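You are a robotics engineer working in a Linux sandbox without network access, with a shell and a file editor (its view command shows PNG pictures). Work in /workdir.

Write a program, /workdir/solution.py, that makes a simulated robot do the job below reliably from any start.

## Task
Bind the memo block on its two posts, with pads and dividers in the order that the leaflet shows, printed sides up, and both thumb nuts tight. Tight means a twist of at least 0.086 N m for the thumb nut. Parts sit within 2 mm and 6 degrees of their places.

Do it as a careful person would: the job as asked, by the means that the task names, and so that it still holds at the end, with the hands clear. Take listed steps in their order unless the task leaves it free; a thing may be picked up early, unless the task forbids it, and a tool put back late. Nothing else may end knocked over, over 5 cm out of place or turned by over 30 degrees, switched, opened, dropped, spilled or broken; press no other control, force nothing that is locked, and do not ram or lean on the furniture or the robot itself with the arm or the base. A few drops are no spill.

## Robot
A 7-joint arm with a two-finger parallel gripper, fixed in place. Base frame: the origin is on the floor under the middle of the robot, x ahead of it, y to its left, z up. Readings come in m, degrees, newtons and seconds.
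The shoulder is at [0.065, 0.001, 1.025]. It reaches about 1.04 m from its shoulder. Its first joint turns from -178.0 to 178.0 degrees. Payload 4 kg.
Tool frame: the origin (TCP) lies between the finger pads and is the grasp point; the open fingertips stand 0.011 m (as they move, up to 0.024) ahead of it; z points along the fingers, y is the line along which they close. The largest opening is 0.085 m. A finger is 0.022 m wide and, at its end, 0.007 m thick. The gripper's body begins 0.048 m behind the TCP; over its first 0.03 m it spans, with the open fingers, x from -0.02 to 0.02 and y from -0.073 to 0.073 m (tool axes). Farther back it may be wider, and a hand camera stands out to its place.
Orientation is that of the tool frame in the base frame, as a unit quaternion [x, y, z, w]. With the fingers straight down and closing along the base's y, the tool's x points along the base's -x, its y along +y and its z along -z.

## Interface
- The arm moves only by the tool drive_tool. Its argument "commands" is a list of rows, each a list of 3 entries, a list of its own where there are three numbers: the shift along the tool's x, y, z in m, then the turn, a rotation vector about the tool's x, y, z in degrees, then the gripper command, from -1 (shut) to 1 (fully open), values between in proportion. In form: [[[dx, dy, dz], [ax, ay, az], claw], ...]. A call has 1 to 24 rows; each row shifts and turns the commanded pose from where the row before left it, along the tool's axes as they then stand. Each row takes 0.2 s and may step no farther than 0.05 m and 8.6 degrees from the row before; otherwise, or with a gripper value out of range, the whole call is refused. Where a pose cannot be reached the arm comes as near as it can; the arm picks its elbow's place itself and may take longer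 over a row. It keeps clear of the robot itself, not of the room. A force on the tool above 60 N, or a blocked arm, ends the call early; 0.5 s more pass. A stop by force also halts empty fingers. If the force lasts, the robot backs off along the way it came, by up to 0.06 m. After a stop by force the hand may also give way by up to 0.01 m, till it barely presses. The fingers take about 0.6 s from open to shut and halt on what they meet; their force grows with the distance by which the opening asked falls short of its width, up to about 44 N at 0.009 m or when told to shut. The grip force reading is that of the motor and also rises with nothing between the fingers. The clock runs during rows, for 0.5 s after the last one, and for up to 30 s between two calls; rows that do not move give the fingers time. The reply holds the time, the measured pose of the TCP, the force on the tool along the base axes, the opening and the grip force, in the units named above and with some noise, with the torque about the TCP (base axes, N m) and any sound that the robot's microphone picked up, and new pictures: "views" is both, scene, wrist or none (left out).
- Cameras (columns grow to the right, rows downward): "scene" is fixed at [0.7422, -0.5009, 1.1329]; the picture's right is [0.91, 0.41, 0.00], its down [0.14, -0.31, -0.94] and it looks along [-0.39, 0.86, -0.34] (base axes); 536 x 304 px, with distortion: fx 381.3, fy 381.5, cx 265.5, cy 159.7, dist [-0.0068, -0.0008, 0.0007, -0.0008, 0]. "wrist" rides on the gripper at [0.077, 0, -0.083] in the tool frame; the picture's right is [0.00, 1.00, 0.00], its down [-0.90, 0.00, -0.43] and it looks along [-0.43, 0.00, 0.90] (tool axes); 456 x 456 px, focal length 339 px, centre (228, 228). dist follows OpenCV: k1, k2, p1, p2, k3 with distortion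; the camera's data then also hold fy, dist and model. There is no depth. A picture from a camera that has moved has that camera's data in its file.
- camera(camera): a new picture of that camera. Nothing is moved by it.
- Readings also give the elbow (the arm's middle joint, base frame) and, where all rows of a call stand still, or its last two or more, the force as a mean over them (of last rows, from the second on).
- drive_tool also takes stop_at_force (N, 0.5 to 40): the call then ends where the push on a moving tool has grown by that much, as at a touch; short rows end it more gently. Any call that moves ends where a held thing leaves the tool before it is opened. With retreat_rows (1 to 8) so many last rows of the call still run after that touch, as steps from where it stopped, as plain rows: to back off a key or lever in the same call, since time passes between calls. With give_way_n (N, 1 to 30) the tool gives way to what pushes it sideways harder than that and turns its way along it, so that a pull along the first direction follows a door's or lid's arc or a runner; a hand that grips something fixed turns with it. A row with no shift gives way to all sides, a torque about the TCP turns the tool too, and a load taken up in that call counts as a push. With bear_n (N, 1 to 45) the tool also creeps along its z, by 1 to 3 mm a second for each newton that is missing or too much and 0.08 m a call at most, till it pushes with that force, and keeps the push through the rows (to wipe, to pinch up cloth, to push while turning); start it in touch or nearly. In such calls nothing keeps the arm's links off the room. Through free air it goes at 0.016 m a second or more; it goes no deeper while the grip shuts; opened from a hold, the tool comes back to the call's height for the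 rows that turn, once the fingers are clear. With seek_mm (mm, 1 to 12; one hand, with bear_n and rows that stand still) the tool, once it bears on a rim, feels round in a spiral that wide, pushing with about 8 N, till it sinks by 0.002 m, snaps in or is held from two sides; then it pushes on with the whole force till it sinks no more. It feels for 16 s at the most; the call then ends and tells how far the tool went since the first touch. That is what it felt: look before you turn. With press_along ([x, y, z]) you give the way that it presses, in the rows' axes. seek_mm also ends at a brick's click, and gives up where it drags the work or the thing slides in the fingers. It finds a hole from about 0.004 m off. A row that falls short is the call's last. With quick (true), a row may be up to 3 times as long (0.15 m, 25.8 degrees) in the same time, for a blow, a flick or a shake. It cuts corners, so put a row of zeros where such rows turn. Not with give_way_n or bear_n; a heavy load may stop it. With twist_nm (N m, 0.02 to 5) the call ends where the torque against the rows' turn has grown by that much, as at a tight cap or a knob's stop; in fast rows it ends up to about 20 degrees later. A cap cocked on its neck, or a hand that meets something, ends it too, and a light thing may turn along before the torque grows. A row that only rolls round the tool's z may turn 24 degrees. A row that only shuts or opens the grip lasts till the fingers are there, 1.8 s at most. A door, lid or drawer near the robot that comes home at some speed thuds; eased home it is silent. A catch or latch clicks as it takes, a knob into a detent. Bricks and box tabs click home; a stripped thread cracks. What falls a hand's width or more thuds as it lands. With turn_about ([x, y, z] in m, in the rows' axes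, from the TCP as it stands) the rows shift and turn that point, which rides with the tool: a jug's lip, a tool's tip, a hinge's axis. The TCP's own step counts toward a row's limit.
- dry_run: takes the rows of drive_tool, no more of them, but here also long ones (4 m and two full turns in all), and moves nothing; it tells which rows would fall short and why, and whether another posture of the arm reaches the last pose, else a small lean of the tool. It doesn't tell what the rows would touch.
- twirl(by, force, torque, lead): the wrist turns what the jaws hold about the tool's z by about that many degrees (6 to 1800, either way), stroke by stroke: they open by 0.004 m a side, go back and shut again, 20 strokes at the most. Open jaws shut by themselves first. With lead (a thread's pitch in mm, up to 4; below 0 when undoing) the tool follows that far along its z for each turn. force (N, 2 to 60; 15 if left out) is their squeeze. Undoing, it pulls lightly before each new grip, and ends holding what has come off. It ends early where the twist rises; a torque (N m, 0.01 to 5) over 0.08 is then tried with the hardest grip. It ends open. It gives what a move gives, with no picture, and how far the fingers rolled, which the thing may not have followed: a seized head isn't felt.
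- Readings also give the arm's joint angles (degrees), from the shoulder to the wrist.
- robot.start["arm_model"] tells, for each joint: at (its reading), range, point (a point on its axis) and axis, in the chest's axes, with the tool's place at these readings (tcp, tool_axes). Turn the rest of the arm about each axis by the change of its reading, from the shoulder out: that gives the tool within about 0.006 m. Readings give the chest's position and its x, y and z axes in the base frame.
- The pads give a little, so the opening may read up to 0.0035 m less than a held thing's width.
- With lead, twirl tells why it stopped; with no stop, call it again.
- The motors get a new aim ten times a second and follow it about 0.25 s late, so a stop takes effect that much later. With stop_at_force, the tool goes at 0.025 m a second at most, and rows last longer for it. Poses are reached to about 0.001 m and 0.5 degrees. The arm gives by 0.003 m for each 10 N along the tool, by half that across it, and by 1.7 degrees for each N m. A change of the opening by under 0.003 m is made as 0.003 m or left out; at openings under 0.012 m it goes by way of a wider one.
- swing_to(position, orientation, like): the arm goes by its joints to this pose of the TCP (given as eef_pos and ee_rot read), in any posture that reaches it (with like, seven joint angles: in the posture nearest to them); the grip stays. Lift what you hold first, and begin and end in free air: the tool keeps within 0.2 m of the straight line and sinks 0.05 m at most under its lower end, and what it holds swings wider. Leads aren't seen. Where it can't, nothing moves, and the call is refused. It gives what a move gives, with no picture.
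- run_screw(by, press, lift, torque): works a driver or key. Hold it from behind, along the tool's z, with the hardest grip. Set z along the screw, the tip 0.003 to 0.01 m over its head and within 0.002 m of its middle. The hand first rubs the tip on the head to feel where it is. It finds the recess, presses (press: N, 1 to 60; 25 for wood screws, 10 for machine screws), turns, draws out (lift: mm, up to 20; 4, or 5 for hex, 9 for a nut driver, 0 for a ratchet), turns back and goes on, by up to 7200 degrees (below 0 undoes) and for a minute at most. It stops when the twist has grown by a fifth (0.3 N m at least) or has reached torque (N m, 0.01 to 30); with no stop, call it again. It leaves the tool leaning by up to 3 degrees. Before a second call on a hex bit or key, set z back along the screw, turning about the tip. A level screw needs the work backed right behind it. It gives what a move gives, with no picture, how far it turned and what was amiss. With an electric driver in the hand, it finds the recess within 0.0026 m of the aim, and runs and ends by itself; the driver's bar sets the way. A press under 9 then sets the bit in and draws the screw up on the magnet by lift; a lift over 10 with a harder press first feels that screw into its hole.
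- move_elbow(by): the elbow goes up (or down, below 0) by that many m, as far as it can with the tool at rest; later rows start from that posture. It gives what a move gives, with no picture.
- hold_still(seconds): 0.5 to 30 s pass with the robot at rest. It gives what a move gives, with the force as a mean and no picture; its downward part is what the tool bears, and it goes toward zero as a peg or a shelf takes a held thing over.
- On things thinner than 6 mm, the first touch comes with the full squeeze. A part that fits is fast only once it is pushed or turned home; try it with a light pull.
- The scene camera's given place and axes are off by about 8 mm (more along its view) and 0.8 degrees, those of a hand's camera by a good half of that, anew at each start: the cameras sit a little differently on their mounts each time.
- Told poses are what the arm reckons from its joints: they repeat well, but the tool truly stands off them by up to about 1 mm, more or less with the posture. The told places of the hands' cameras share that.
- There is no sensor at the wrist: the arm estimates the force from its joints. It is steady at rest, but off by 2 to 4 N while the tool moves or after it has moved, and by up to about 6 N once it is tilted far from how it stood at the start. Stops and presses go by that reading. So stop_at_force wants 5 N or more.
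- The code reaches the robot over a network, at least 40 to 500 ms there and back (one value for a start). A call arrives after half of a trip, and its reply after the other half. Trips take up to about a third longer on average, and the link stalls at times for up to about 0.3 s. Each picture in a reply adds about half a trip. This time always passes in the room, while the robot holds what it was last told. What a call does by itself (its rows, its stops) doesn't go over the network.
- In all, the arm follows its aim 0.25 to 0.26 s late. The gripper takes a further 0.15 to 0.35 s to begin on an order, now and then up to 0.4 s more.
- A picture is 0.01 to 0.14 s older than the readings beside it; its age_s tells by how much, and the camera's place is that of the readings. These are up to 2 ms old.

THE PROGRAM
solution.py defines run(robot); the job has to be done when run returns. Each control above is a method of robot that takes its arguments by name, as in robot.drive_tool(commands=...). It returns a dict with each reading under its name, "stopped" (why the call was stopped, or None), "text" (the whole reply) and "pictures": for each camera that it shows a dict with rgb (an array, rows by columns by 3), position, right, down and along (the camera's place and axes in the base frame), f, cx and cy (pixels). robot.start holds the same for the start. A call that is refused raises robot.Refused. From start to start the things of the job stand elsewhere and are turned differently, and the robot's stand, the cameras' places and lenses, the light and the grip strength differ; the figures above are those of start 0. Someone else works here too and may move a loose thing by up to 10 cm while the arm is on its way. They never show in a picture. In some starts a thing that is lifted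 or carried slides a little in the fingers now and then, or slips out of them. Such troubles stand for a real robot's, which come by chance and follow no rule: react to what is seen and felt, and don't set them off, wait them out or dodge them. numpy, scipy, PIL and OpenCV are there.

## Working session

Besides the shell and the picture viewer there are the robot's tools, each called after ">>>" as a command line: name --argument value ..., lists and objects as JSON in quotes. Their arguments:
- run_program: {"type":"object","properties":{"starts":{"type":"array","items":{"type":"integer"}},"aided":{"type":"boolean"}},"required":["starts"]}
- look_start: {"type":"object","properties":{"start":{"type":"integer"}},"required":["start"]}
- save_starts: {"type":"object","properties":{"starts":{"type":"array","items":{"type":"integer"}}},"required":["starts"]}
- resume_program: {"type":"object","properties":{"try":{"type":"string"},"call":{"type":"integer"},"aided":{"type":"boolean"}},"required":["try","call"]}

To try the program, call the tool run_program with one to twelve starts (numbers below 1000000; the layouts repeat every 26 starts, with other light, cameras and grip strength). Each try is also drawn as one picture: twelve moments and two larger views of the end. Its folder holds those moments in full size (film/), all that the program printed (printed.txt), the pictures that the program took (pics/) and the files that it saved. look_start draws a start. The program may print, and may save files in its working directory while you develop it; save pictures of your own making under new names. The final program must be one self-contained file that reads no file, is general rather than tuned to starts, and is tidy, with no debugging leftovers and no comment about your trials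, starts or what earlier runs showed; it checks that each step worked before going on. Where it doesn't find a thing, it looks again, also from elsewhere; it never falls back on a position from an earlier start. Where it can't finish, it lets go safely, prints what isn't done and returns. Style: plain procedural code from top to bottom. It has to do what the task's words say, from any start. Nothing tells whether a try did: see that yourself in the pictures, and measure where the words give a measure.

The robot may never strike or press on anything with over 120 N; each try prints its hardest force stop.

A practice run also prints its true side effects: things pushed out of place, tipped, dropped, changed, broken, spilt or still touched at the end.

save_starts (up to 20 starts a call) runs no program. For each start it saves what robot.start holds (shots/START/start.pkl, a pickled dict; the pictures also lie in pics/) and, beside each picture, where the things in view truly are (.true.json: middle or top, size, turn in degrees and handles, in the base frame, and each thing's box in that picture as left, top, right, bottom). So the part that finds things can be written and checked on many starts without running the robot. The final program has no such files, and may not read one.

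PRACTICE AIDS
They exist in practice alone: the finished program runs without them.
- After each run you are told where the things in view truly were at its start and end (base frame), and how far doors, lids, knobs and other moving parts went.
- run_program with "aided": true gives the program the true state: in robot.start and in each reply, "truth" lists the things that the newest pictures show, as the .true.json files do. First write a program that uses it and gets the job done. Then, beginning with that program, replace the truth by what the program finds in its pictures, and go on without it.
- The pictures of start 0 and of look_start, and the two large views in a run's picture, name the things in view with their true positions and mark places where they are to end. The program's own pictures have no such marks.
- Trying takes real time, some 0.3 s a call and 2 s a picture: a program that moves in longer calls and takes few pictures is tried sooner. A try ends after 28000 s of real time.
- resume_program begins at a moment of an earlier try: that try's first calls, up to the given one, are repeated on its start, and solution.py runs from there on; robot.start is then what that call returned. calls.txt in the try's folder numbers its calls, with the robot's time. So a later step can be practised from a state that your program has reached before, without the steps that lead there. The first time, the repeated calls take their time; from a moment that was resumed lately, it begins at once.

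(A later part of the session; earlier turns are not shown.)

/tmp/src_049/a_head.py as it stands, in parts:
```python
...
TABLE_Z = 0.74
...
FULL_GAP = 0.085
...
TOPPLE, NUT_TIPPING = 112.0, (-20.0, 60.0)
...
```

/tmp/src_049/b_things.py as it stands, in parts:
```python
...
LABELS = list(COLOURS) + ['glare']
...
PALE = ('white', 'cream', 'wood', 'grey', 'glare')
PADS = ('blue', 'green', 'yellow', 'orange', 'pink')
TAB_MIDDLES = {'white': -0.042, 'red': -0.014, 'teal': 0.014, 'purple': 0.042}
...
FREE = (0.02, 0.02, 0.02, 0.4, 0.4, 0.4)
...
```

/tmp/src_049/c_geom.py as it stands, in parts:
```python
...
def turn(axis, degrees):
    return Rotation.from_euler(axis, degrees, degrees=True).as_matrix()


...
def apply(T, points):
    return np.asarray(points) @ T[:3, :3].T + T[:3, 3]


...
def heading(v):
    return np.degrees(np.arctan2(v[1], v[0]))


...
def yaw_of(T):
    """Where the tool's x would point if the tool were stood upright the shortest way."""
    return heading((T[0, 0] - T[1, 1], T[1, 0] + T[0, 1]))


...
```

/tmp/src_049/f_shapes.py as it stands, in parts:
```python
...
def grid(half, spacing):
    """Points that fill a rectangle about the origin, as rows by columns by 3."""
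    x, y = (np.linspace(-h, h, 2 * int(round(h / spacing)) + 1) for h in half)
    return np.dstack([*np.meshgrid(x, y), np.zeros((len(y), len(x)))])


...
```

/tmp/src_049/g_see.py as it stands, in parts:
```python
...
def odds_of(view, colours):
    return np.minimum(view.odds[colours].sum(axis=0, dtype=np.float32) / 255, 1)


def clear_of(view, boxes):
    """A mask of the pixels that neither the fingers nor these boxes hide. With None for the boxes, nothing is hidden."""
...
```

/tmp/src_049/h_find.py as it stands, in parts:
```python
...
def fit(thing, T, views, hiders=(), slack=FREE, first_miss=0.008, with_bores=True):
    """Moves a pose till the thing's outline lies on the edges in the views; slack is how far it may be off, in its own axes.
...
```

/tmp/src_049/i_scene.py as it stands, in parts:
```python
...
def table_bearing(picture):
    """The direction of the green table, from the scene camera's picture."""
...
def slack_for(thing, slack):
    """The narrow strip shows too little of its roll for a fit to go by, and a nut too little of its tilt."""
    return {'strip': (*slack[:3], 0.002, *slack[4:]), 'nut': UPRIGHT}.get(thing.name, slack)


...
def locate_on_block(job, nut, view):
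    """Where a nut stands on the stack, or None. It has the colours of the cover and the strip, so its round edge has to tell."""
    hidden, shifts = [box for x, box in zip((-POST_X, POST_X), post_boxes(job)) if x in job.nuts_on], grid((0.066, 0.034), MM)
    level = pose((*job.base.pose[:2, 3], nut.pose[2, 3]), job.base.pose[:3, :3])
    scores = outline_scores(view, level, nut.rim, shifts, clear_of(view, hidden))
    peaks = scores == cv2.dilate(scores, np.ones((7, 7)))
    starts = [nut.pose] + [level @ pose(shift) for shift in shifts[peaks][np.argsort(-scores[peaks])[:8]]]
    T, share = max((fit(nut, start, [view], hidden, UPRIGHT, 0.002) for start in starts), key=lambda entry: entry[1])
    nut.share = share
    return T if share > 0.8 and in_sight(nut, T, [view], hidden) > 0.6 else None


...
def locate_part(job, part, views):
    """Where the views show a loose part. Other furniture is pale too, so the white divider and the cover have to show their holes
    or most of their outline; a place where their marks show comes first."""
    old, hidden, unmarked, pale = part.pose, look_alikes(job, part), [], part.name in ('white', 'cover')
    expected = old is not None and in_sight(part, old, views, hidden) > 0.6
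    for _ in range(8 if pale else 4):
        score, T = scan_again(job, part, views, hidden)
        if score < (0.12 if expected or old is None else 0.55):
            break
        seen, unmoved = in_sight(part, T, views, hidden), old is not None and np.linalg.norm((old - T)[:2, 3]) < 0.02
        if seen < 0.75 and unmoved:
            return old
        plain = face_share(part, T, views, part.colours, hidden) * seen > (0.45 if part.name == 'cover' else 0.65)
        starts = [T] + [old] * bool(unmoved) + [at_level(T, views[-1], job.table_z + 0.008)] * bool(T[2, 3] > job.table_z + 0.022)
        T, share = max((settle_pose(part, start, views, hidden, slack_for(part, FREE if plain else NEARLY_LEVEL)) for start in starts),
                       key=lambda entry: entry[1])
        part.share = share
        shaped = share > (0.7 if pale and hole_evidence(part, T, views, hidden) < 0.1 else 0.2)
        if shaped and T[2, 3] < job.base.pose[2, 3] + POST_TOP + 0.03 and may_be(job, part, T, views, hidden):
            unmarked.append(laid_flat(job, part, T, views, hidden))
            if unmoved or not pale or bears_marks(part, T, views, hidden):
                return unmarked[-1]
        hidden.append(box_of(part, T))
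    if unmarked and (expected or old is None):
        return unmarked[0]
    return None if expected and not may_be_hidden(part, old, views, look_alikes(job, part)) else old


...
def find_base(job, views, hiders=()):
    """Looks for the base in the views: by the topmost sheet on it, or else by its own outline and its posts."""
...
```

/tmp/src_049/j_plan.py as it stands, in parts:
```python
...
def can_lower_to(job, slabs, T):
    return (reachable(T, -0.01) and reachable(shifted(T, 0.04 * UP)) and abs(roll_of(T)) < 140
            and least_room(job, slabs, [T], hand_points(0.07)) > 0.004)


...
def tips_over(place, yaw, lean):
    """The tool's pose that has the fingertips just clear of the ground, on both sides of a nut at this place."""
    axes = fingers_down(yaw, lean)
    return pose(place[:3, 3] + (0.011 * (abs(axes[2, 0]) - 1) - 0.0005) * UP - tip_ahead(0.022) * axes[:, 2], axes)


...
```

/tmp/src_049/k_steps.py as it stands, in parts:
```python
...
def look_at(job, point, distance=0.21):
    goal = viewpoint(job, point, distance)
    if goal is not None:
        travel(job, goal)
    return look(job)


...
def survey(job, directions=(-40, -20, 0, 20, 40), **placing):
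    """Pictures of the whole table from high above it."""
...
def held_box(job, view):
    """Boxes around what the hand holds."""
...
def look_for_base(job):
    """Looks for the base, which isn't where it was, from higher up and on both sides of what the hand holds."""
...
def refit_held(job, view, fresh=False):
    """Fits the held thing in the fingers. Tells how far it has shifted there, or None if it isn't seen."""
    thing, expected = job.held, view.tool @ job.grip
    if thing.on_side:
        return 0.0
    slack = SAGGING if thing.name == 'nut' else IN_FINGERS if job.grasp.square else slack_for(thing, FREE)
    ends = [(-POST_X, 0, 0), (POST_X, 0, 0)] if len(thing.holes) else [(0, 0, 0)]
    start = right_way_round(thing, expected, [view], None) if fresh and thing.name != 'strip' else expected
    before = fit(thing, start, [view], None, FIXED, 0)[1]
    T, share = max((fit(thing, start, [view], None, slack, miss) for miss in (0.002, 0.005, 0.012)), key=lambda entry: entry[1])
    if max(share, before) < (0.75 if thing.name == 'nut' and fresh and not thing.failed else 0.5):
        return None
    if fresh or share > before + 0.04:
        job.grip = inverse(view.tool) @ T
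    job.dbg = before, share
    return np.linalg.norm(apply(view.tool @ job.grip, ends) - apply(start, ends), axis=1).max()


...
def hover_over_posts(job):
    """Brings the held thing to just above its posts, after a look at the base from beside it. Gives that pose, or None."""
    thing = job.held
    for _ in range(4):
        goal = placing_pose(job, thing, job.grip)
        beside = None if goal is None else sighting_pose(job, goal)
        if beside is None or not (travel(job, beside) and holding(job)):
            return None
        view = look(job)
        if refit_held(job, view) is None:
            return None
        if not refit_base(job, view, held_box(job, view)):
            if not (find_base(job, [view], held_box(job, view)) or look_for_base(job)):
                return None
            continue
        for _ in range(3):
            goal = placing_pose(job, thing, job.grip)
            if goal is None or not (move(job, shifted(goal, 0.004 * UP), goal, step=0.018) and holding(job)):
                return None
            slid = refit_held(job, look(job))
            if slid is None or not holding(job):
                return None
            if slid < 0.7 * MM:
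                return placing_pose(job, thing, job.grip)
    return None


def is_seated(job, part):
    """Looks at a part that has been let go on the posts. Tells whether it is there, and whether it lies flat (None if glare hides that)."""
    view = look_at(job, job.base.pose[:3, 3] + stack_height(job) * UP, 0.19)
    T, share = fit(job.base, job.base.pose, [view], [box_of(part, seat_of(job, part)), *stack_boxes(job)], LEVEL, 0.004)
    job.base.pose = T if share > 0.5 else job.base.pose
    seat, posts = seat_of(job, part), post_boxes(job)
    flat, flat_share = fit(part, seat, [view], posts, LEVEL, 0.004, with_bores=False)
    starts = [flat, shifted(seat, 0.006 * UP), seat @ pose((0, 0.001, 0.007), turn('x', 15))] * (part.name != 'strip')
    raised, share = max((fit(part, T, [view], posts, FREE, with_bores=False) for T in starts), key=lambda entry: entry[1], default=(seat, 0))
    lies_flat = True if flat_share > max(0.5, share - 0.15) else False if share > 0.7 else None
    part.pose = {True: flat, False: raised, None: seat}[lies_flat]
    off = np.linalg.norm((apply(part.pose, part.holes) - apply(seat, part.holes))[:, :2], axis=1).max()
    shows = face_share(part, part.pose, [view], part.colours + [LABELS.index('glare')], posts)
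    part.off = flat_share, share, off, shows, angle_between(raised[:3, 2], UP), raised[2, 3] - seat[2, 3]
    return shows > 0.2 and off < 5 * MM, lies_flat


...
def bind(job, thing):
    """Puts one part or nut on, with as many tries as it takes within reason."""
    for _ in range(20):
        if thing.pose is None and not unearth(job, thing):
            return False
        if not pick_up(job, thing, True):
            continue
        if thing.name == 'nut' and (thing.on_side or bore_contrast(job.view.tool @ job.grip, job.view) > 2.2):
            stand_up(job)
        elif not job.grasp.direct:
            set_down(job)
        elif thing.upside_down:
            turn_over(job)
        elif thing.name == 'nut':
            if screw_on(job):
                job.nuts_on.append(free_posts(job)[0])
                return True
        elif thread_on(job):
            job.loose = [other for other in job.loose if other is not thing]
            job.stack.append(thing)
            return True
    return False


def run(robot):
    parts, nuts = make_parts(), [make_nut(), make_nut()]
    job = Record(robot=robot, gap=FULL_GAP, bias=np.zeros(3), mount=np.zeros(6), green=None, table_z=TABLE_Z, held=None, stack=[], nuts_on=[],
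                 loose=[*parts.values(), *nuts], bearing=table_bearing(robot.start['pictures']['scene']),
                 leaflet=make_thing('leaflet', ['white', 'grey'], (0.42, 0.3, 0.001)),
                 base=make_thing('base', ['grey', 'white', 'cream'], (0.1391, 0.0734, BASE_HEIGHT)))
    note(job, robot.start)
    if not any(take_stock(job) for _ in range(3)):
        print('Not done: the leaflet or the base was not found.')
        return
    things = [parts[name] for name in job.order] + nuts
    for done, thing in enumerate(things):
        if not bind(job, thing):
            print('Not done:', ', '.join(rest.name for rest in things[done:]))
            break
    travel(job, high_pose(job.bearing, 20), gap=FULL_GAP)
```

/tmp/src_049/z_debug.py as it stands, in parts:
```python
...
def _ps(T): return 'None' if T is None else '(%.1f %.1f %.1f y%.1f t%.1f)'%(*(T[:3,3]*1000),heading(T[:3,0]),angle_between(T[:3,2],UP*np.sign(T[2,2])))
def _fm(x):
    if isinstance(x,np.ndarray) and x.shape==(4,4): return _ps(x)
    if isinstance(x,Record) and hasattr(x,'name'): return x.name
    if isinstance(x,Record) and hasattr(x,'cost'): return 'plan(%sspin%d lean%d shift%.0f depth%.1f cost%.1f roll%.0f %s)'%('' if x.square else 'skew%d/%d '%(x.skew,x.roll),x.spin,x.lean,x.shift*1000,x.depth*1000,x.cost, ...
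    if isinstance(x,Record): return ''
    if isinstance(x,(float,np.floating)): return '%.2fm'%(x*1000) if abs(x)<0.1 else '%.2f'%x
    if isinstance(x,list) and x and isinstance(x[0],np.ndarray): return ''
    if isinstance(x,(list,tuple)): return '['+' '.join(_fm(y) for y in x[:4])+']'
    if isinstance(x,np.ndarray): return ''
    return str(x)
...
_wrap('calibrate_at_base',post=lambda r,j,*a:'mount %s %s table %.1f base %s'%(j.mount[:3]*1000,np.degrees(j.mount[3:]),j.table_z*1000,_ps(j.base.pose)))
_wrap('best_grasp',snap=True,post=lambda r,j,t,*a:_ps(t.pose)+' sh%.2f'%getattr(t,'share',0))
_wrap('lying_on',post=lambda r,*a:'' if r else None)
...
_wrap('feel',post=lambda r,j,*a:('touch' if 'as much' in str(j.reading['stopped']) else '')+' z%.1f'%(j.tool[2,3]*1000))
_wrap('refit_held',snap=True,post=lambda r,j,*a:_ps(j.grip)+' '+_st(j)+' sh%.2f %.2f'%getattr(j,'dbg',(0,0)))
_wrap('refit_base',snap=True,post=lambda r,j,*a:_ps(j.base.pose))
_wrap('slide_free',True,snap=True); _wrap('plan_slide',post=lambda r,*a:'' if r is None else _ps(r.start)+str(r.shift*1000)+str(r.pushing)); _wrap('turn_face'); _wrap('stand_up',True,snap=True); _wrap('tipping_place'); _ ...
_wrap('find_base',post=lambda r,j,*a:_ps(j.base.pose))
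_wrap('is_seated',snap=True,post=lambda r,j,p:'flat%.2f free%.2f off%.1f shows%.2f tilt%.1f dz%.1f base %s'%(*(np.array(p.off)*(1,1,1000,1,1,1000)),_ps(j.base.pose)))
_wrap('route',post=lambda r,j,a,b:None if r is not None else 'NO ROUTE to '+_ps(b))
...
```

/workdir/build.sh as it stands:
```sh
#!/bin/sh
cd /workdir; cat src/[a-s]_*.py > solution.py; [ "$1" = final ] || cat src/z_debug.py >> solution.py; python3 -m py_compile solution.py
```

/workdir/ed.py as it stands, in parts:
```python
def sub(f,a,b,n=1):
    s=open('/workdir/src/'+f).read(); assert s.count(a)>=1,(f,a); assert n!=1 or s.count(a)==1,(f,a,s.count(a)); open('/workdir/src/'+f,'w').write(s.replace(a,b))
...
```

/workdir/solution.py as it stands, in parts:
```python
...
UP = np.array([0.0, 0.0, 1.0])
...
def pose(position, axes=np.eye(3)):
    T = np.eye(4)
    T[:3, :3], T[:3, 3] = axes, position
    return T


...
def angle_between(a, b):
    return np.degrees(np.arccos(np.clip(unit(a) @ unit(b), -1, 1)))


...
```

```bash
cd /workdir; cat src/j_plan.py
```

```text
# ---------------------------------------------------------------- keeping clear of things

def slabs_of(job, without=(), coarse=False):
    """The top faces of all that stands on the table, as (pose, half sizes). The fingertips may brush rigid things,
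    so these count a little lower than they are, and loose things a little higher."""
    slabs = [(job.leaflet.pose @ pose((0, 0, 0.008)), job.leaflet.half + 0.012),
             (pose(apply(job.leaflet.pose, (0, 0.15, 0)), turn('z', heading(job.leaflet.pose[:3, 0]))) @ pose((0, 0.03, 0.01)), (0.222, 0.04))]
    for board in job.boards:
        slabs.append((shifted(board.pose, -MM * UP), board.half + 1.5 * MM))
        slabs += [(board.pose @ pose((x, y, RAIL_HEIGHT - 0.5 * MM)), (0.004, 0.026)) for x, y in RAILS]
        slabs += [(board.pose @ pose((x, y, RAIL_HEIGHT - 0.5 * MM)), (0.004, 0.004)) for x, y in PINS]
    top = POST_TOP + 0.008 * bool(job.nuts_on)
    slabs.append((job.base.pose @ pose((0, 0, top * coarse)), job.base.half + 3 * MM))
    slabs.append((job.base.pose @ pose((0, -0.002, stack_height(job))), (0.061, 0.031)))
    slabs += [(job.base.pose @ pose((x, POST_Y, top)), [0.014 if x in job.nuts_on else 0.006] * 2) for x in (-POST_X, POST_X)]
    for thing in job.loose:
        if thing.pose is not None and not any(thing is other for other in without):
            slabs.append((thing.pose @ pose((0, 0, 0.8 * MM)), thing.half + 1.5 * MM))
            if thing.tab is not None:
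                slabs.append((thing.pose @ pose((thing.tab, -0.03, 0.8 * MM)), (0.0135, 0.0055)))
    return slabs


def headroom(job, slabs, points):
    """How high each point is above whatever lies under it."""
    room = points[..., 2] - job.table_z + MM
    low, high = points.reshape(-1, 3).min(axis=0), points.reshape(-1, 3).max(axis=0)
    for T, half in slabs:
        if np.linalg.norm((np.clip(T[:3, 3], low, high) - T[:3, 3])[:2]) < np.hypot(*half):
            local = apply(inverse(T), points)
            height = local[..., 2] / T[2, 2]
            over = (abs(local[..., 0] - height * T[2, 0]) < half[0]) & (abs(local[..., 1] - height * T[2, 1]) < half[1])
            room = np.where(over, np.minimum(room, height), room)
    return room


def fingertip_points(*gaps):
    return np.array([(x, side * (gap / 2 + y), tip_ahead(gap)) for gap in gaps for side in (-1, 1)
                     for x in np.linspace(-0.011, 0.011, 7) for y in (0, 0.007)])


def hand_points(gap):
    """Points on the fingers above their tips, the gripper's body, the camera and the wrist."""
    boxes = finger_boxes(gap)
    boxes = boxes[1:3] + boxes[4:] + [corners_of((-0.02, -0.073, -0.078), (0.02, 0.073, -0.048)),
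                                      corners_of((0.04, -0.04, -0.115), (0.1, 0.04, -0.075))]
    edges = [(a + b) / 2 for box in boxes for i, a in enumerate(box) for b in box[i:] if np.sum(a != b) < 2]
    return np.vstack([edges] + [round_rim((0, 0), 0.052, 8, 1)[:, :3] - back * UP for back in np.arange(0.1, 0.36, 0.05)])


def load_points(job):
    """Points on the hand and on what it holds, in the tool's axes."""
    points = [fingertip_points(job.gap), hand_points(job.gap)]
    if job.held is not None:
        points.append(apply(job.grip, grid(job.held.half, 0.02 if job.held.half[1] > 0.02 else 0.007).reshape(-1, 3) - job.held.thick * UP))
    return np.vstack(points)


def least_room(job, slabs, poses, points):
    return headroom(job, slabs, np.array([apply(T, points) for T in poses])).min()


def drawn_in(job, T, height, share):
    """The pose at another height, and this share of the way to an upright pose in the clear middle of the table."""
    middle = SHOULDER + 0.42 * toward(job.bearing)
    lean = Rotation.from_matrix(T[:3, :3] @ fingers_down(yaw_of(T)).T).as_rotvec()
    position = T[:3, 3] + share * (middle - T[:3, 3])
    axes = Rotation.from_rotvec(lean * min(1, max(1 - share, 0.27 / (np.linalg.norm(lean) + 1e-9)))).as_matrix()
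    return pose((*position[:2], height), axes @ fingers_down(yaw_of(T)))


def skimming(job, slabs, points, path):
    """The path with its heights changed so that the load is carried low and rises only where it has to."""
    places = np.array([T[:3, 3] for T in path])
    clouds = np.array([apply(T, points) for T in path])
    room = np.minimum(headroom(job, slabs, clouds).min(axis=1) - 0.014, clouds[..., 2].min(axis=1) - job.table_z - CARRY_HEIGHT)
    needs = np.r_[places[0, 2], (places[:, 2] - room)[1:-1], places[-1, 2]]
    apart = np.linalg.norm((clouds[1:] - clouds[:-1])[..., :2], axis=2)[:, -1].clip(0.008).cumsum()
    apart = abs(np.subtract.outer(*[np.r_[0, apart]] * 2))
    heights = (needs - 1.5 * np.maximum(apart - 0.016, 0)).max(axis=1)
    return through(path[0], *(shifted(T, (z - T[2, 3]) * UP) for T, z in zip(path, heights)), path[-1], step=0.018)


def route(job, start, goal):
    """The shortest low way from start to goal that the arm can follow with the hand and its load clear of everything."""
    slabs, points, loaded = slabs_of(job, coarse=True), load_points(job), job.held is not None
    needed = min(0.012, least_room(job, slabs, (start, goal), points) - MM)
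    lowest = min(start[2, 3], goal[2, 3])
    ways = [(rise * (1 + 4 * loaded) + 0.25 * max(shares) + 0.05 * sum(shares), rise, shares) for rise in (0, 0.025, 0.05, 0.08, 0.12, 0.18, 0.25)
            for shares in ((0, 0), (0.25, 0.25), (0.5, 0), (0, 0.5), (0.6, 0.6), (1, 0), (0, 1), (1, 1))]
    for _, rise, shares in sorted(ways):
        stops = [drawn_in(job, T, max(T[2, 3], lowest + rise), share) for T, share in zip((start, goal), shares)]
        close = through(start, *stops, goal, step=0.015)
        if loaded and rise == 0:
            close = skimming(job, slabs, points, close)
        if all(reachable(T, 0.006) for T in close[3:]) and least_room(job, slabs, close, points) > needed:
            return close if loaded else through(start, *stops, goal)
    return None


def travel(job, goal, gap=None):
    """Goes to a pose in free air. Where the arm doesn't get there, or its wrist has flipped, it rises and goes by its joints."""
    job.gap = job.gap if gap is None else gap
    raise_elbow(job)
    path = route(job, job.aim, goal) if job.reading['joint angles'][5] > 0 else None
    if path is not None and follow(job, path):
        if off_aim(job) > 1.5 * MM:
            job.aim = job.tool
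            move(job, goal)
        return True
    if job.held is not None and not holding(job):
        return False
    high = job.table_z + 0.27
    move(job, shifted(job.aim, 0.03 * UP), drawn_in(job, job.aim, high, 0.7))
    swing(job, drawn_in(job, goal, high, 0.7))
    path = route(job, job.aim, goal)
    return path is not None and follow(job, path)


def aimed_at(point, axes, distance):
    """The pose from which the camera has the point at that distance, a little above the middle of its picture."""
    sight = axes @ CAMERA_AXES @ unit(np.array([0, -0.17, 1]))
    return pose(point - distance * sight - axes @ CAMERA_AT, axes)


def viewpoint(job, point, distance, aside=0.0):
    """A pose within reach and clear of things from which to look down on the point, or that far to one side of it."""
    slabs, points, near_yaw = slabs_of(job, coarse=True), load_points(job), wrap(yaw_of(job.aim) - bearing(point))
    yaws = sorted((0, -25, 25, -50, 50), key=lambda yaw: abs(yaw - near_yaw))
    poses = [aimed_at(point, fingers_down(bearing(point) + yaw, lean), distance + further) @ pose((0, aside, 0))
             for further in (0, 0.05, 0.1) for lean in (15, 25, 35, 5, 45) for yaw in yaws]
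    return next((T for T in poses if reachable(T, -0.01) and least_room(job, slabs, [T], points) > 0.02), None)


def sighting_pose(job, hover):
    """A low pose near the hover pose from which the camera sees the free posts and the block past what the hand holds."""
    ahead, across = unit(hover[:3, 0] * (1, 1, 0)), unit(hover[:3, 1] * (1, 1, 0))
    (top, place), foot = top_of_block(job), max(stack_height(job), POST_TOP - 0.02)
    posts = np.vstack([corners_of((x - 0.007, POST_Y - 0.007, foot), (x + 0.007, POST_Y + 0.007, POST_TOP)) for x in free_posts(job)])
    marks = [apply(job.base.pose, posts), apply(job.base.pose @ place, top.rim[:, :3])]
    slabs, points = slabs_of(job, coarse=True), load_points(job)
    poses = [shifted(hover, rise * UP + side * across - back * ahead) for rise in (0.004, 0.02, 0.04, 0.07)
             for side in np.arange(-6, 7) * 0.015 for back in (0, 0.02, 0.04, 0.06)]
    for T in sorted(poses, key=lambda T: 4 * T[2, 3] + np.linalg.norm((T - hover)[:2, 3]) + np.linalg.norm((T - job.aim)[:2, 3])):
        view = Record(**{**vars(job.view), 'tool': T, 'camera': T @ pose(CAMERA_AT, CAMERA_AXES)})
        clear = clear_of(view, held_box(job, view))
        post_share, rim_share = (sample(clear, project(view, spots[None])).mean() for spots in marks)
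        if post_share > 0.999 and rim_share > 0.55 and reachable(T) and least_room(job, slabs, [T], points) > 0.005:
            return T
    return None


# ---------------------------------------------------------------- choosing grasps and places

def seat_of(job, thing):
    """Where the thing's top face lies once it is on its posts."""
    if thing.name == 'nut':
        return job.base.pose @ pose((free_posts(job)[0], POST_Y, stack_height(job) + thing.thick))
    return job.base.pose @ pose((0, POST_Y - thing.holes[0, 1], stack_height(job) + thing.thick))


def placing_pose(job, thing, grip):
    """The tool's pose that holds the thing just above its posts, or None if the arm can't take it with this grip."""
    seat = shifted(seat_of(job, thing), (POST_TOP - stack_height(job) + HOVER) * UP)
    if thing.name == 'nut':
        axes = fingers_down(bearing(seat[:3, 3]))
        return pose(seat[:3, 3] - axes @ grip[:3, 3], axes) if angle_between(grip[:3, 2], -UP) < 8 else None
    poses = [T @ inverse(grip) for T in [seat] + [half_turned(seat)] * (thing.name == 'strip')]
    leaflet, points = slabs_of(job)[:2], hand_points(0.06)
    return min((T for T in poses if reachable(T, -0.01) and abs(roll_of(T)) < MAX_ROLL - 5
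                and least_room(job, leaflet, [shifted(T, -0.04 * UP)], points) > 0.005), key=lambda T: abs(roll_of(T)), default=None)


def may_hide_another(job, thing):
    return any(other.pose is None and other.last_seen is not None and np.linalg.norm(other.last_seen - thing.pose[:3, 3]) < 0.07
               for other in job.loose)


def plan_grasps(job, thing, without=(), skew=0.0, roll=0.0):
    """The ways to take the thing across its width. A leaning fingertip bites even on a thin edge.
    Skew and roll turn the fingers from square to the thing's sides, about its normal and about its length."""
    is_nut, slabs, square = thing.name == 'nut', slabs_of(job, [thing, *without]), skew == roll == 0
    slant, drop = abs(np.tan(np.radians(skew))), thing.half[1] * abs(np.sin(np.radians(roll)))
    width = 2 * thing.half[1] * np.hypot(1, slant) + 0.012 * slant
    tips, hand = fingertip_points(width + OPEN_BY, width + OPEN_BY / 2, width), hand_points(width + OPEN_BY)
    wanted, least = (0.0095, 0.005) if is_nut else (0.0055, 0.0013 if square else 0.0005)
    if not is_nut and may_hide_another(job, thing):
        wanted = max(thing.thick - MM, 1.6 * MM)
    shifts = np.array([0.0]) if is_nut else np.arange(-0.048, 0.049, 0.004) * (1 - 0.6 * slant)
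    plans = []
    for spin in range(0, 360, 15 if is_nut and not thing.on_side else 180):
        frame = thing.pose @ pose(np.zeros(3), turn('x', roll) @ turn('z', spin + skew))
        for lean in (0, 15, 25, 35, 45) if is_nut else (14, 22, 30, 38, 46, 54):
            axes, up = fingers_down(0, lean), frame[:3, 2]
            bite = axes @ (-0.011, 0, tip_ahead(width))
            first = frame @ pose(-(bite + drop) * UP - (axes @ (0, 0, 0.016) if is_nut else bite + (0.005, 0, 0)) * (1, 0, 0), axes)
            moves = shifts[:, None, None] * thing.pose[:3, 0] - wanted * up
            lack = np.maximum(-headroom(job, slabs, apply(first, tips) + moves).min(axis=1),
                              0.003 - headroom(job, slabs, apply(first, hand) + moves).min(axis=1))
            for shift, depth in zip(shifts, wanted - np.maximum(lack, 0) * up[2]):
                T = shifted(first, shift * thing.pose[:3, 0] - depth * up)
                on_tab = thing.tab is not None and abs(shift + 0.002 * frame[:3, 0] @ thing.pose[:3, 0] - thing.tab) < 0.024 + 0.026 * slant
                if depth > least and not on_tab and abs(roll_of(T)) < MAX_ROLL - 12 and reachable(T) and reachable(shifted(T, 0.03 * up)):
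                    cost = (abs(shift) / 0.03 + lean / 20 + max(0, wanted - 0.0015 - depth) / MM + (abs(skew) + abs(roll)) / 12
                            + max(0, abs(roll_of(T)) - 125) / 20 + abs(roll_of(T)) / 300)
                    plans.append(Record(tool=T, up=up, width=width, depth=depth, cost=cost, square=square, spin=spin, lean=lean, shift=shift,
                                        skew=skew, roll=roll))
    return plans


def best_grasp(job, thing, to_bind):
    """The best grasp; for a thing that is to go on its posts, one that allows this without setting it down on the way."""
    plans, slope = plan_grasps(job, thing), np.degrees(np.arcsin(thing.pose[2, 1]))
    if thing.name != 'nut' and (len(thing.failed) > 1 or all(plan.depth < 0.002 for plan in plans)):
        ways = [(skew, -roll) for skew in (0, -12, 12, -20, 20, -28, 28) for roll in np.arange(0, slope * 1.1, np.copysign(4, slope)).tolist() or [0]]
        plans += [plan for skew, roll in ways[1:] for plan in plan_grasps(job, thing, (), skew, roll)]
    best, level = None, angle_between(thing.pose[:3, 2], UP) < 1
    for plan in sorted(plans, key=lambda plan: plan.cost):
        if best is not None and plan.cost - 3.0 * thing.upside_down > best.cost:
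            break
        plan.cost += sum(2.0 for old in thing.failed if old.spin == plan.spin and abs(old.shift - plan.shift) < 0.012 and old.square == plan.square)
        grip, plan.direct = inverse(plan.tool) @ thing.pose, to_bind and plan.square and (level or thing.name != 'nut')
        if thing.upside_down:
            plan.direct = plan.direct and plan.lean > 45 and plan.shift * np.sign(grip[0, 0]) < -0.035
            plan.cost -= 3.0 * plan.direct
        elif plan.direct:
            placing = placing_pose(job, thing, grip)
            plan.direct = placing is not None
            plan.cost += max(0, abs(roll_of(placing)) - 125) / 20 if plan.direct else 0.0
        plan.cost += 4.0 * (to_bind and not plan.direct)
        best = plan if best is None or plan.cost < best.cost else best
    return best


def lying_on(job, thing, views):
    """The loose things that lie on this one, as their heights and the colours where they overlap show."""
    found = []
    face = apply(thing.pose, grid(thing.half - MM, 0.002).reshape(-1, 3))
    if thing.tab is not None:
        face = np.vstack([face, apply(thing.pose, grid((0.011, 0.003), 0.002).reshape(-1, 3) + (thing.tab, -0.03, 0))])
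    for other in job.loose:
        if other is thing or other.pose is None:
            continue
        local = apply(inverse(other.pose), face)
        under = (abs(local[:, :2]) < other.half - MM).all(axis=1)
        if other.name == 'nut':
            under &= np.linalg.norm(local[:, :2], axis=1) < other.half[0] - MM
        if under.sum() > 2:
            alike = set(thing.colours) & set(other.colours)
            tints = [[c for c in t.colours if not (alike and LABELS[c] == 'glare')] for t in (other, thing)]
            theirs, own, _ = mosaic(views, face[None, under], [lambda v, c=c: odds_of(v, c) for c in tints])
            if np.mean(theirs - own) + np.clip(-local[under, 2].mean() / 0.004, -0.7, 0.7) > 0:
                found.append(other)
    return found


def free_places(job, thing):
    """The poses in which the held thing could lie flat with room for the fingers, the handiest first.
    Where a lost thing was last seen is not free."""
    slabs = slabs_of(job) + [(pose((*other.last_seen[:2], job.table_z + 0.017)), (0.05, 0.05))
                             for other in job.loose if other.pose is None and other.last_seen is not None]
    points = job.points[::2, ::2]
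    ground = -headroom(job, slabs, points) + MM
    levels = [job.table_z] + [board.pose[2, 3] for board in job.boards]
    radius, places = np.linalg.norm((points - SHOULDER)[..., :2], axis=2), []
    crowded = cv2.distanceTransform((ground < job.table_z + 0.02).astype(np.uint8), cv2.DIST_L2, 5) * 0.004
    inland = job.inland[::2, ::2]
    cost = (0.5 * np.linalg.norm((points - job.aim[:3, 3])[..., :2], axis=2) + abs(radius - 0.5)
            + 3 * np.maximum(0.08 - np.minimum(crowded, inland), 0) + (radius > 0.67))
    needs, now = Record(name='space', half=np.maximum(thing.half + (0.008, 0.016), 0.03)), heading((job.aim @ job.grip)[:3, 0])
    for yaw in range(0, 180, 15):
        face = stencils(needs, yaw, 0.004, 0.009)[0]
        for level in levels:
            flat = (abs(ground - level) < 0.2 * MM) & (inland > 0)
            fits = (cv2.filter2D(flat.astype(np.float32), -1, face, borderType=cv2.BORDER_CONSTANT) > 0.9995) & (abs(radius - 0.53) < 0.2)
            places += [(cost[row, column] + abs(wrap(way - now)) / 900, (*points[row, column, :2], level + thing.thick), way)
                       for row, column in np.argwhere(fits[::2, ::2]) * 2 for way in (yaw, yaw + 180)]
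    space = grid(needs.half, 0.004)
    for slot in [board.pose @ pose((x, y, RAIL_HEIGHT)) for board in job.boards for x, y in SLOTS if thing.name != 'nut']:
        if headroom(job, slabs, apply(slot, space)).min() > 0:
            at = np.argmin(np.linalg.norm((points - slot[:3, 3])[..., :2], axis=2))
            places += [(cost.flat[at] - 0.1, tuple(slot[:3, 3] + thing.thick * UP), heading(way * slot[:3, 0])) for way in (1, -1)]
    return (pose(position, turn('z', yaw)) for _, position, yaw in sorted(places))


def can_lower_to(job, slabs, T):
    return (reachable(T, -0.01) and reachable(shifted(T, 0.04 * UP)) and abs(roll_of(T)) < 140
            and least_room(job, slabs, [T], hand_points(0.07)) > 0.004)


def parking_pose(job, thing):
    """A pose of the tool that lays the held thing down with the fingertips level, if possible so that the next grasp is a direct one."""
    unroll = Rotation.align_vectors([job.grip[:3, 2] * (1, 0, 1)], [job.grip[:3, 2]])[0].as_matrix()
    grip, slabs, tried = pose(job.grip[:3, 3], unroll @ job.grip[:3, :3]), slabs_of(job), []
    for place in free_places(job, thing):
        T = place @ inverse(grip)
        if all(abs(T - other)[:3].max() > 0.1 for other in tried) and can_lower_to(job, slabs, T):
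            plan = best_grasp(job, Record(**{**vars(thing), 'pose': place, 'failed': []}), True)
            if plan is not None and plan.direct and plan.cost < 4:
                return T
            tried.append(T)
        if len(tried) > 30:
            break
    return next(iter(tried), None)


def toppling_pose(job, thing):
    """A pose of the tool that stands the held sheet on its far end, leaning past upright over a free place, or None."""
    way, slabs = np.sign(job.grip[0, 0]), slabs_of(job)
    foot = pose((way * thing.half[0], 0, 0))
    for place in free_places(job, thing):
        T = place @ inverse(foot) @ pose(np.zeros(3), turn('y', way * TOPPLE)) @ inverse(job.grip @ foot)
        if abs(roll_of(T)) > 60 and can_lower_to(job, slabs, T):
            return T
    return None


def tips_over(place, yaw, lean):
    """The tool's pose that has the fingertips just clear of the ground, on both sides of a nut at this place."""
    axes = fingers_down(yaw, lean)
    return pose(place[:3, 3] + (0.011 * (abs(axes[2, 0]) - 1) - 0.0005) * UP - tip_ahead(0.022) * axes[:, 2], axes)


def tipping_place(job):
    """A free place for the held nut at which the hand has room to lean back and forth, or None."""
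    slabs = slabs_of(job)
    for place in free_places(job, job.held):
        T = place @ inverse(job.grip)
        if all(can_lower_to(job, slabs, way) for way in [T] + [tips_over(place, yaw_of(T), lean) for lean in np.linspace(*NUT_TIPPING, 5)]):
            return place
    return None


def leans(thing):
    """Whether the thing stands on one long edge and leans against something with the other."""
    return thing.name != 'nut' and bool(abs(thing.pose[2, 1]) > 0.26)


def sliding_pose(job, thing, slabs, shift, pushing):
    """A pose of the shut fingers from which they can push the thing at its end, or else drag it by its face, or None."""
    points = np.vstack([fingertip_points(0.012), hand_points(0.012)])
    if pushing:
        tip, behind = tip_ahead(0.012) * UP, thing.pose[:3, 3] - (thing.half[0] + 0.02) * unit(shift) - 0.004 * UP
        spots = [behind + aside * unit(thing.pose[:3, 2] * (1, 1, 0)) for aside in (0, 0.006, 0.012)]
        ways = [fingers_down(heading(shift) + yaw, lean) for lean in (0, 14, 30, 46) for yaw in (90, -90, 0, 180)]
    else:
        tip, face = np.array([-0.011, 0, tip_ahead(0.012)]), apply(thing.pose, grid(thing.half * (0.6, 0.4), 0.01).reshape(-1, 3))
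        spots = sorted(face, key=lambda spot: np.linalg.norm(spot - thing.pose[:3, 3] - 0.01 * unit(shift)) + spot[2])
        ways = [fingers_down(bearing(thing.pose[:3, 3]) + yaw, lean) for lean in (14, 30, 46) for yaw in (0, -45, 45, -90, 90)]
    for start in (pose(spot - axes @ tip, axes) for spot in spots for axes in ways):
        path = [shifted(start, 0.03 * UP)] + [shifted(start, share * shift) for share in np.linspace(0, 1, 9)]
        if all(reachable(T) and abs(roll_of(T)) < 140 for T in path) and least_room(job, slabs, path, points) > 1.5 * MM:
            return start
    return None


def free_after(job, thing, without, shift):
    """Whether the thing can be taken once it is slid by this shift. A leaning one drops when nothing holds it up any more."""
    end = shifted(thing.pose, shift)
    flat = pose(end[:3, 3], turn('z', heading(end[:3, 0])))
    room = headroom(job, slabs_of(job, without), apply(flat, grid(thing.half + 0.005, 0.005))).min()
    if leans(thing) and room > thing.thick:
        end = shifted(flat, (thing.thick + MM - room) * UP)
    return any(plan.depth > 0.002 for plan in plan_grasps(job, Record(**{**vars(thing), 'pose': end}), without))


def open_shifts(job, thing, slabs, inward, spacing):
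    """The shifts by which the thing could slide without meeting anything or nearing the table's edge, short and inward ones first."""
    underside = apply(thing.pose, grid(thing.half - 4 * MM, 0.005) - thing.thick * UP)
    room, spots = min(headroom(job, slabs, underside).min(), 0), underside[..., :2] - job.points[0, 0, :2]
    margin = np.clip(sample(job.inland, spots / 0.002).min() - 0.003, 0.002, 0.04)
    ways = [toward(heading(thing.pose[:3, 0]) + angle) for angle in range(0, 360, spacing)]
    ways = sorted((way for way in ways if way @ thing.pose[:3, 2] < 0.15), key=lambda way: -way @ inward)
    return [shift for shift in (length * way for length in (0.03, 0.05, 0.08, 0.12, 0.16) for way in ways)
            if sample(job.inland, (spots + shift[:2]) / 0.002).min() > margin
            and headroom(job, slabs, underside + np.linspace(0.2, 1, 9).reshape(-1, 1, 1, 1) * shift).min() > room - MM]


def plan_slide(job, thing):
    """A slide that brings a thing to where it can be taken, or else nearer to the middle of the table, or None.
    Fingers slip on a steeply leaning face, so a leaning thing is pushed if there is room; it may veer, so only a bit at a time."""
    inward = SHOULDER + 0.45 * toward(job.bearing) - thing.pose[:3, 3]
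    for pushing in [True] * leans(thing) + [False]:
        for without, to_free in (([thing], True), (job.loose, True), ([thing], False)):
            slabs = slabs_of(job, without)
            shifts = open_shifts(job, thing, slabs, inward, 180 if pushing else 15)
            for shift in shifts if to_free else sorted(shifts, key=lambda shift: np.linalg.norm(inward - shift)):
                if not to_free or free_after(job, thing, without, shift):
                    stroke = unit(shift) * min(np.linalg.norm(shift) + 0.01, LONGEST_PUSH if pushing else np.inf)
                    start = sliding_pose(job, thing, slabs, stroke, pushing)
                    if start is not None:
                        return Record(start=start, shift=stroke, pushing=pushing)
    return None
```

```bash
cd /workdir; python3 - <<'P'
from ed import *
sub('k_steps.py',"""            job.stack.append(thing)
""","""            job.stack.append(thing)
            thing.shades += [LABELS.index(c) for c in WASHED_OUT if LABELS.index(c) not in thing.shades]
""")
sub('b_things.py',"""PADS = (""","""WASHED_OUT = ('glare', 'cream', 'yellow')
PADS = (""")
sub('k_steps.py',"""            if not (find_base(job, [view], held_box(job, view)) or look_for_base(job)):
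                return None
""","""            job.base_lost = not (find_base(job, [view], held_box(job, view)) or look_for_base(job))
            if job.base_lost:
                return None
""")
sub('k_steps.py',"""    for _ in range(20):
        if thing.pose is None""","""    for _ in range(20):
        job.base_lost = job.base_lost and not (find_base(job, [look_at(job, job.base.pose[:3, 3], 0.3)]) or find_base(job, survey(job)))
        if thing.pose is None""")
sub('k_steps.py',"held=None, stack=[], nuts_on=[],\n                 loose=","held=None, stack=[], nuts_on=[],\n                 base_lost=False, loose=")
# debug-only attributes
sub('k_steps.py',"    job.dbg = before, share\n","")
sub('k_steps.py',"    part.off = flat_share, share, off, shows, angle_between(raised[:3, 2], UP), raised[2, 3] - seat[2, 3]\n","")
sub('i_scene.py',"    nut.share = share\n    return T if share > 0.8","    return T if share > 0.8")
sub('i_scene.py',"    nut.share = share\n    upright","    upright")
sub('i_scene.py',"        part.share = share\n","")
sub('j_plan.py',"""spin=spin, lean=lean, shift=shift,
                                        skew=skew, roll=roll))""","""spin=spin, lean=lean, shift=shift))""")
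sub('z_debug.py',"'' if x.square else 'skew%d/%d '%(x.skew,x.roll)","'' if x.square else 'skew '")
sub('z_debug.py',"""post=lambda r,j,t,*a:_ps(t.pose)+' sh%.2f'%getattr(t,'share',0))""","""post=lambda r,j,t,*a:_ps(t.pose))""")
sub('z_debug.py',"""+' sh%.2f %.2f'%getattr(j,'dbg',(0,0)))""",")")
sub('z_debug.py',""",post=lambda r,j,t,v:'sh%.2f'%t.share)""",")")
sub('z_debug.py',"""post=lambda r,j,p:'flat%.2f free%.2f off%.1f shows%.2f tilt%.1f dz%.1f base %s'%(*(np.array(p.off)*(1,1,1000,1,1,1000)),_ps(j.base.pose)))""","""post=lambda r,j,p:'%s base %s'%(_ps(p.pose),_ps(j.base.pose)))""")
P
cat build.sh show.sh; ./build.sh final; python3 - <<'P'
import ast,re,collections
src=open('/workdir/solution.py').read()
t=ast.parse(src)
names=[n.id for n in ast.walk(t) if isinstance(n,ast.Name) and isinstance(n.ctx,ast.Load)]
c=collections.Counter(names)
for n in t.body:
    if isinstance(n,ast.FunctionDef) and not c[n.name]: print('unused fn',n.name)
    if isinstance(n,ast.Assign):
        for x in ast.walk(n.targets[0]):
            if isinstance(x,ast.Name) and not c[x.id]: print('unused const',x.id)
    if isinstance(n,(ast.Import,ast.ImportFrom)):
        for a in n.names:
            if not c[a.asname or a.name]: print('unused import',a.name)
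for f in ast.walk(t):
    if isinstance(f,ast.FunctionDef):
        loads={n.id for n in ast.walk(f) if isinstance(n,ast.Name) and isinstance(n.ctx,ast.Load)}
        stores={n.id for n in ast.walk(f) if isinstance(n,ast.Name) and isinstance(n.ctx,ast.Store)}|{a.arg for a in f.args.args}
        u=stores-loads-{'_'}
        if u: print(f.name,'unused',u)
st={n.attr for n in ast.walk(t) if isinstance(n,ast.Attribute) and isinstance(n.ctx,ast.Store)}|{k.arg for n in ast.walk(t) if isinstance(n,ast.Call) and getattr(n.func,'id','')=='Record' for k in n.keywords}
ld={n.attr for n in ast.walk(t) if isinstance(n,ast.Attribute) and isinstance(n.ctx,ast.Load)}
print('attrs never read',st-ld)
print(len(src.splitlines()),max(map(len,src.splitlines())),sum(len(l)>140 for l in src.splitlines()))
print([ (m.start(),len(m.group())) for m in re.finditer(r'\n{4,}',src)])
P
```

```text
#!/bin/sh
cd /workdir; cat src/[a-s]_*.py > solution.py; [ "$1" = final ] || cat src/z_debug.py >> solution.py; python3 -m py_compile solution.py
#!/bin/sh
# brief log: only anomalies
for s in "$@"; do f=$(ls -d runs/*start$s | tail -1); echo "== $f"; python3 - $f/log.txt <<'P'
import sys,re
L=open(sys.argv[1]).read().split('\n'); out=[]
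for l in L:
    t=l[11:].strip()
    bad=False
    if re.match(r'(SHORT|ODD|NO ROUTE|route|Traceback|File|look_for|press_down|drag_|read_order)',t) or 'Error' in l: bad='->' in t or not re.match(r'look_for|press_down|drag_',t)
    if t.startswith('ODD') and int(l[:5])<30: bad=False
    if re.match(r'(thread_on|hover_over_posts|screw_on|take_stock|refit_base|find_base|calibrate_at_base).*-> (False|None)',t): bad=True
    if t.startswith('refit_held') and ('None' in t or float(re.search(r'-> ([\d.]+)',t)[1])>2): bad=True
    if t.startswith('is_seated') and ('False' in t or float(re.search(r'flat([\d.]+)',t)[1])<.7): bad=True
    if t.startswith('feel') and int(l[:5])>60 and float(re.search(r'-> (-?[\d.]+)',t)[1])>1.2: bad=True
    if t.startswith('ease_down') and float(re.search(r'of ([\d.]+)',t)[1])-float(re.search(r'-> (-?[\d.]+)',t)[1])>1: bad=True
    if re.match('tighten|take_off|unearth|slide_free|plan_slide|turn_face|turn_over|toppling',t): bad=True
    if t.startswith('best_grasp') and ('None' in t or float(re.search(r'cost([\d.]+)',t)[1])>3.5): bad=True
    pass
    if bad: out.append((l[:11]+t)[:170])
print('\n'.join(out[:int(__import__('os').environ.get('N',30))]), '\n..%d'%len(out))
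P
done
unused fn run
mosaic unused {'total'}
attrs never read {None}
1999 150 9
[(6350, 4), (16693, 5), (56627, 5)]
```

```bash
cd /workdir; python3 - <<'P'
import glob,re
fs=sorted(glob.glob('src/[a-s]_*.py'))
for f in fs:
    s=open(f).read().strip('\n')+'\n'
    s=re.sub(r'\n{4,}','\n\n\n',s)
    if 'a_head' in f: pass
    elif 'b_things' in f: s='\n'+s
    else: s='\n\n'+s
    open(f,'w').write(s)
P
sed -i "s/    if t.startswith('is_seated') and .*/    if t.startswith('is_seated') and 'True True' not in t: bad=True/" show.sh
./build.sh final; awk 'length>138{print FILENAME":"FNR": "length": "$0}' src/[a-s]_*.py
```

```text
src/h_find.py:76: 139:     looks = [(view, np.maximum(odds_of(view, thing.colours), 0.4 * odds_of(view, thing.shades)), clear_of(view, hiders)) for view in views]
src/h_find.py:176: 144:         inside, around = (cv2.filter2D(own, -1, area, borderType=cv2.BORDER_CONSTANT) for area in (patch, cv2.dilate(patch, np.ones((17, 17)))))
src/i_scene.py:298: 145:     T = max((fit(thing, start, views, hidden, FREE if is_nut else slack_for(thing, FREE), 0.003) for start in [thing.pose] + [earlier] * is_nut),
src/j_plan.py:9: 143:              (pose(apply(job.leaflet.pose, (0, 0.15, 0)), turn('z', heading(job.leaflet.pose[:3, 0]))) @ pose((0, 0.03, 0.01)), (0.222, 0.04))]
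src/j_plan.py:57: 140:         points.append(apply(job.grip, grid(job.held.half, 0.02 if job.held.half[1] > 0.02 else 0.007).reshape(-1, 3) - job.held.thick * UP))
src/j_plan.py:91: 146:     ways = [(rise * (1 + 4 * loaded) + 0.25 * max(shares) + 0.05 * sum(shares), rise, shares) for rise in (0, 0.025, 0.05, 0.08, 0.12, 0.18, 0.25)
src/j_plan.py:204: 140:                 on_tab = thing.tab is not None and abs(shift + 0.002 * frame[:3, 0] @ thing.pose[:3, 0] - thing.tab) < 0.024 + 0.026 * slant
src/j_plan.py:208: 142:                     plans.append(Record(tool=T, up=up, width=width, depth=depth, cost=cost, square=square, spin=spin, lean=lean, shift=shift))
src/j_plan.py:216: 150:         ways = [(skew, -roll) for skew in (0, -12, 12, -20, 20, -28, 28) for roll in np.arange(0, slope * 1.1, np.copysign(4, slope)).tolist() or [0]]
src/j_plan.py:222: 148:         plan.cost += sum(2.0 for old in thing.failed if old.spin == plan.spin and abs(old.shift - plan.shift) < 0.012 and old.square == plan.square)
src/j_plan.py:330: 140:         if all(can_lower_to(job, slabs, way) for way in [T] + [tips_over(place, yaw_of(T), lean) for lean in np.linspace(*NUT_TIPPING, 5)]):
src/k_steps.py:357: 140:     """Looks at a part that has been let go on the posts. Tells whether it is there, and whether it lies flat (None if glare hides that)."""
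src/k_steps.py:364: 141:     raised, share = max((fit(part, T, [view], posts, FREE, with_bores=False) for T in starts), key=lambda entry: entry[1], default=(seat, 0))
src/k_steps.py:519: 142:     job = Record(robot=robot, gap=FULL_GAP, bias=np.zeros(3), mount=np.zeros(6), green=None, table_z=TABLE_Z, held=None, stack=[], nuts_on=[],
```

```bash
cd /workdir; python3 - <<'P'
from ed import *
sub('h_find.py',"""    looks = [(view, np.maximum(odds_of(view, thing.colours), 0.4 * odds_of(view, thing.shades)), clear_of(view, hiders)) for view in views]""",
"""    looks = [(view, np.maximum(odds_of(view, thing.colours), 0.4 * odds_of(view, thing.shades)), clear_of(view, hiders))
             for view in views]""")
sub('h_find.py',"""        inside, around = (cv2.filter2D(own, -1, area, borderType=cv2.BORDER_CONSTANT) for area in (patch, cv2.dilate(patch, np.ones((17, 17)))))""",
"""        inside, around = (cv2.filter2D(own, -1, area, borderType=cv2.BORDER_CONSTANT)
                          for area in (patch, cv2.dilate(patch, np.ones((17, 17)))))""")
sub('i_scene.py',"""    T = max((fit(thing, start, views, hidden, FREE if is_nut else slack_for(thing, FREE), 0.003) for start in [thing.pose] + [earlier] * is_nut),
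            key=lambda entry: entry[1])[0]""","""    starts, slack = ([thing.pose, earlier], FREE) if is_nut else ([thing.pose], slack_for(thing, FREE))
    T = max((fit(thing, start, views, hidden, slack, 0.003) for start in starts), key=lambda entry: entry[1])[0]""")
sub('j_plan.py',"""    slabs = [(job.leaflet.pose @ pose((0, 0, 0.008)), job.leaflet.half + 0.012),
             (pose(apply(job.leaflet.pose, (0, 0.15, 0)), turn('z', heading(job.leaflet.pose[:3, 0]))) @ pose((0, 0.03, 0.01)), (0.222, 0.04))]""",
"""    leaflet_top = pose(apply(job.leaflet.pose, (0, 0.15, 0)), turn('z', heading(job.leaflet.pose[:3, 0])))
    slabs = [(job.leaflet.pose @ pose((0, 0, 0.008)), job.leaflet.half + 0.012), (leaflet_top @ pose((0, 0.03, 0.01)), (0.222, 0.04))]""")
sub('j_plan.py',"""        points.append(apply(job.grip, grid(job.held.half, 0.02 if job.held.half[1] > 0.02 else 0.007).reshape(-1, 3) - job.held.thick * UP))""",
"""        face = grid(job.held.half, 0.02 if job.held.half[1] > 0.02 else 0.007).reshape(-1, 3)
        points.append(apply(job.grip, face - job.held.thick * UP))""")
sub('j_plan.py',"""    ways = [(rise * (1 + 4 * loaded) + 0.25 * max(shares) + 0.05 * sum(shares), rise, shares) for rise in (0, 0.025, 0.05, 0.08, 0.12, 0.18, 0.25)
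""","""    ways = [(rise * (1 + 4 * loaded) + 0.25 * max(shares) + 0.05 * sum(shares), rise, shares)
            for rise in (0, 0.025, 0.05, 0.08, 0.12, 0.18, 0.25)
""")
sub('j_plan.py',"""                on_tab = thing.tab is not None and abs(shift + 0.002 * frame[:3, 0] @ thing.pose[:3, 0] - thing.tab) < 0.024 + 0.026 * slant""",
"""                middle = shift + 0.002 * frame[:3, 0] @ thing.pose[:3, 0]
                on_tab = thing.tab is not None and abs(middle - thing.tab) < 0.024 + 0.026 * slant""")
sub('j_plan.py',"""                    plans.append(Record(tool=T, up=up, width=width, depth=depth, cost=cost, square=square, spin=spin, lean=lean, shift=shift))""",
"""                    plans.append(Record(tool=T, up=up, width=width, depth=depth, cost=cost,
                                        square=square, spin=spin, lean=lean, shift=shift))""")
sub('j_plan.py',"""        ways = [(skew, -roll) for skew in (0, -12, 12, -20, 20, -28, 28) for roll in np.arange(0, slope * 1.1, np.copysign(4, slope)).tolist() or [0]]""",
"""        rolls = np.arange(0, slope * 1.1, np.copysign(4, slope)).tolist() or [0]
        ways = [(skew, -roll) for skew in (0, -12, 12, -20, 20, -28, 28) for roll in rolls]""")
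sub('j_plan.py',"""        plan.cost += sum(2.0 for old in thing.failed if old.spin == plan.spin and abs(old.shift - plan.shift) < 0.012 and old.square == plan.square)""",
"""        plan.cost += sum(2.0 for old in thing.failed
                         if old.spin == plan.spin and abs(old.shift - plan.shift) < 0.012 and old.square == plan.square)""")
sub('j_plan.py',"""        if all(can_lower_to(job, slabs, way) for way in [T] + [tips_over(place, yaw_of(T), lean) for lean in np.linspace(*NUT_TIPPING, 5)]):""",
"""        rocking = [tips_over(place, yaw_of(T), lean) for lean in np.linspace(*NUT_TIPPING, 5)]
        if all(can_lower_to(job, slabs, way) for way in [T, *rocking]):""")
sub('k_steps.py','''    """Looks at a part that has been let go on the posts. Tells whether it is there, and whether it lies flat (None if glare hides that)."""''',
'''    """Looks at a part that has been let go on the posts.
    Tells whether it is there, and whether it lies flat (None if glare hides that)."""''')
sub('k_steps.py',"""    raised, share = max((fit(part, T, [view], posts, FREE, with_bores=False) for T in starts), key=lambda entry: entry[1], default=(seat, 0))""",
"""    raised, share = max((fit(part, T, [view], posts, FREE, with_bores=False) for T in starts),
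                        key=lambda entry: entry[1], default=(seat, 0))""")
sub('k_steps.py',"""    job = Record(robot=robot, gap=FULL_GAP, bias=np.zeros(3), mount=np.zeros(6), green=None, table_z=TABLE_Z, held=None, stack=[], nuts_on=[],
                 base_lost=False, loose=[*parts.values(), *nuts], bearing=table_bearing(robot.start['pictures']['scene']),""",
"""    job = Record(robot=robot, gap=FULL_GAP, bias=np.zeros(3), mount=np.zeros(6), green=None,
                 table_z=TABLE_Z, bearing=table_bearing(robot.start['pictures']['scene']),
                 loose=[*parts.values(), *nuts], held=None, stack=[], nuts_on=[], base_lost=False,""")
P
./build.sh; cp -r src /tmp/src_050; grep -n "#" src/[a-s]_*.py | cut -c1-200
```

```text
src/a_head.py:13:# The arm and its hand, in the tool's axes where they belong to the tool.
src/a_head.py:24:# How things are handled.
src/b_things.py:2:# Colours from shade to full light, as log(red / green), log(blue / green) and log(green), less those of the table.
src/b_things.py:34:# How far a fit may move a thing, along and about its own axes.
src/c_geom.py:3:# ---------------------------------------------------------------- geometry
src/d_arm.py:3:# ---------------------------------------------------------------- moving the arm
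src/e_cam.py:3:# ---------------------------------------------------------------- pictures
src/f_shapes.py:3:# ---------------------------------------------------------------- the things of the job
src/g_see.py:3:# ---------------------------------------------------------------- colours
src/h_find.py:3:# ---------------------------------------------------------------- finding things in pictures
src/i_scene.py:3:# ---------------------------------------------------------------- the scene
src/j_plan.py:3:# ---------------------------------------------------------------- keeping clear of things
src/j_plan.py:157:# ---------------------------------------------------------------- choosing grasps and places
src/k_steps.py:3:# ---------------------------------------------------------------- looking around
src/k_steps.py:132:# ---------------------------------------------------------------- picking up and setting down
src/k_steps.py:326:# ---------------------------------------------------------------- binding
```

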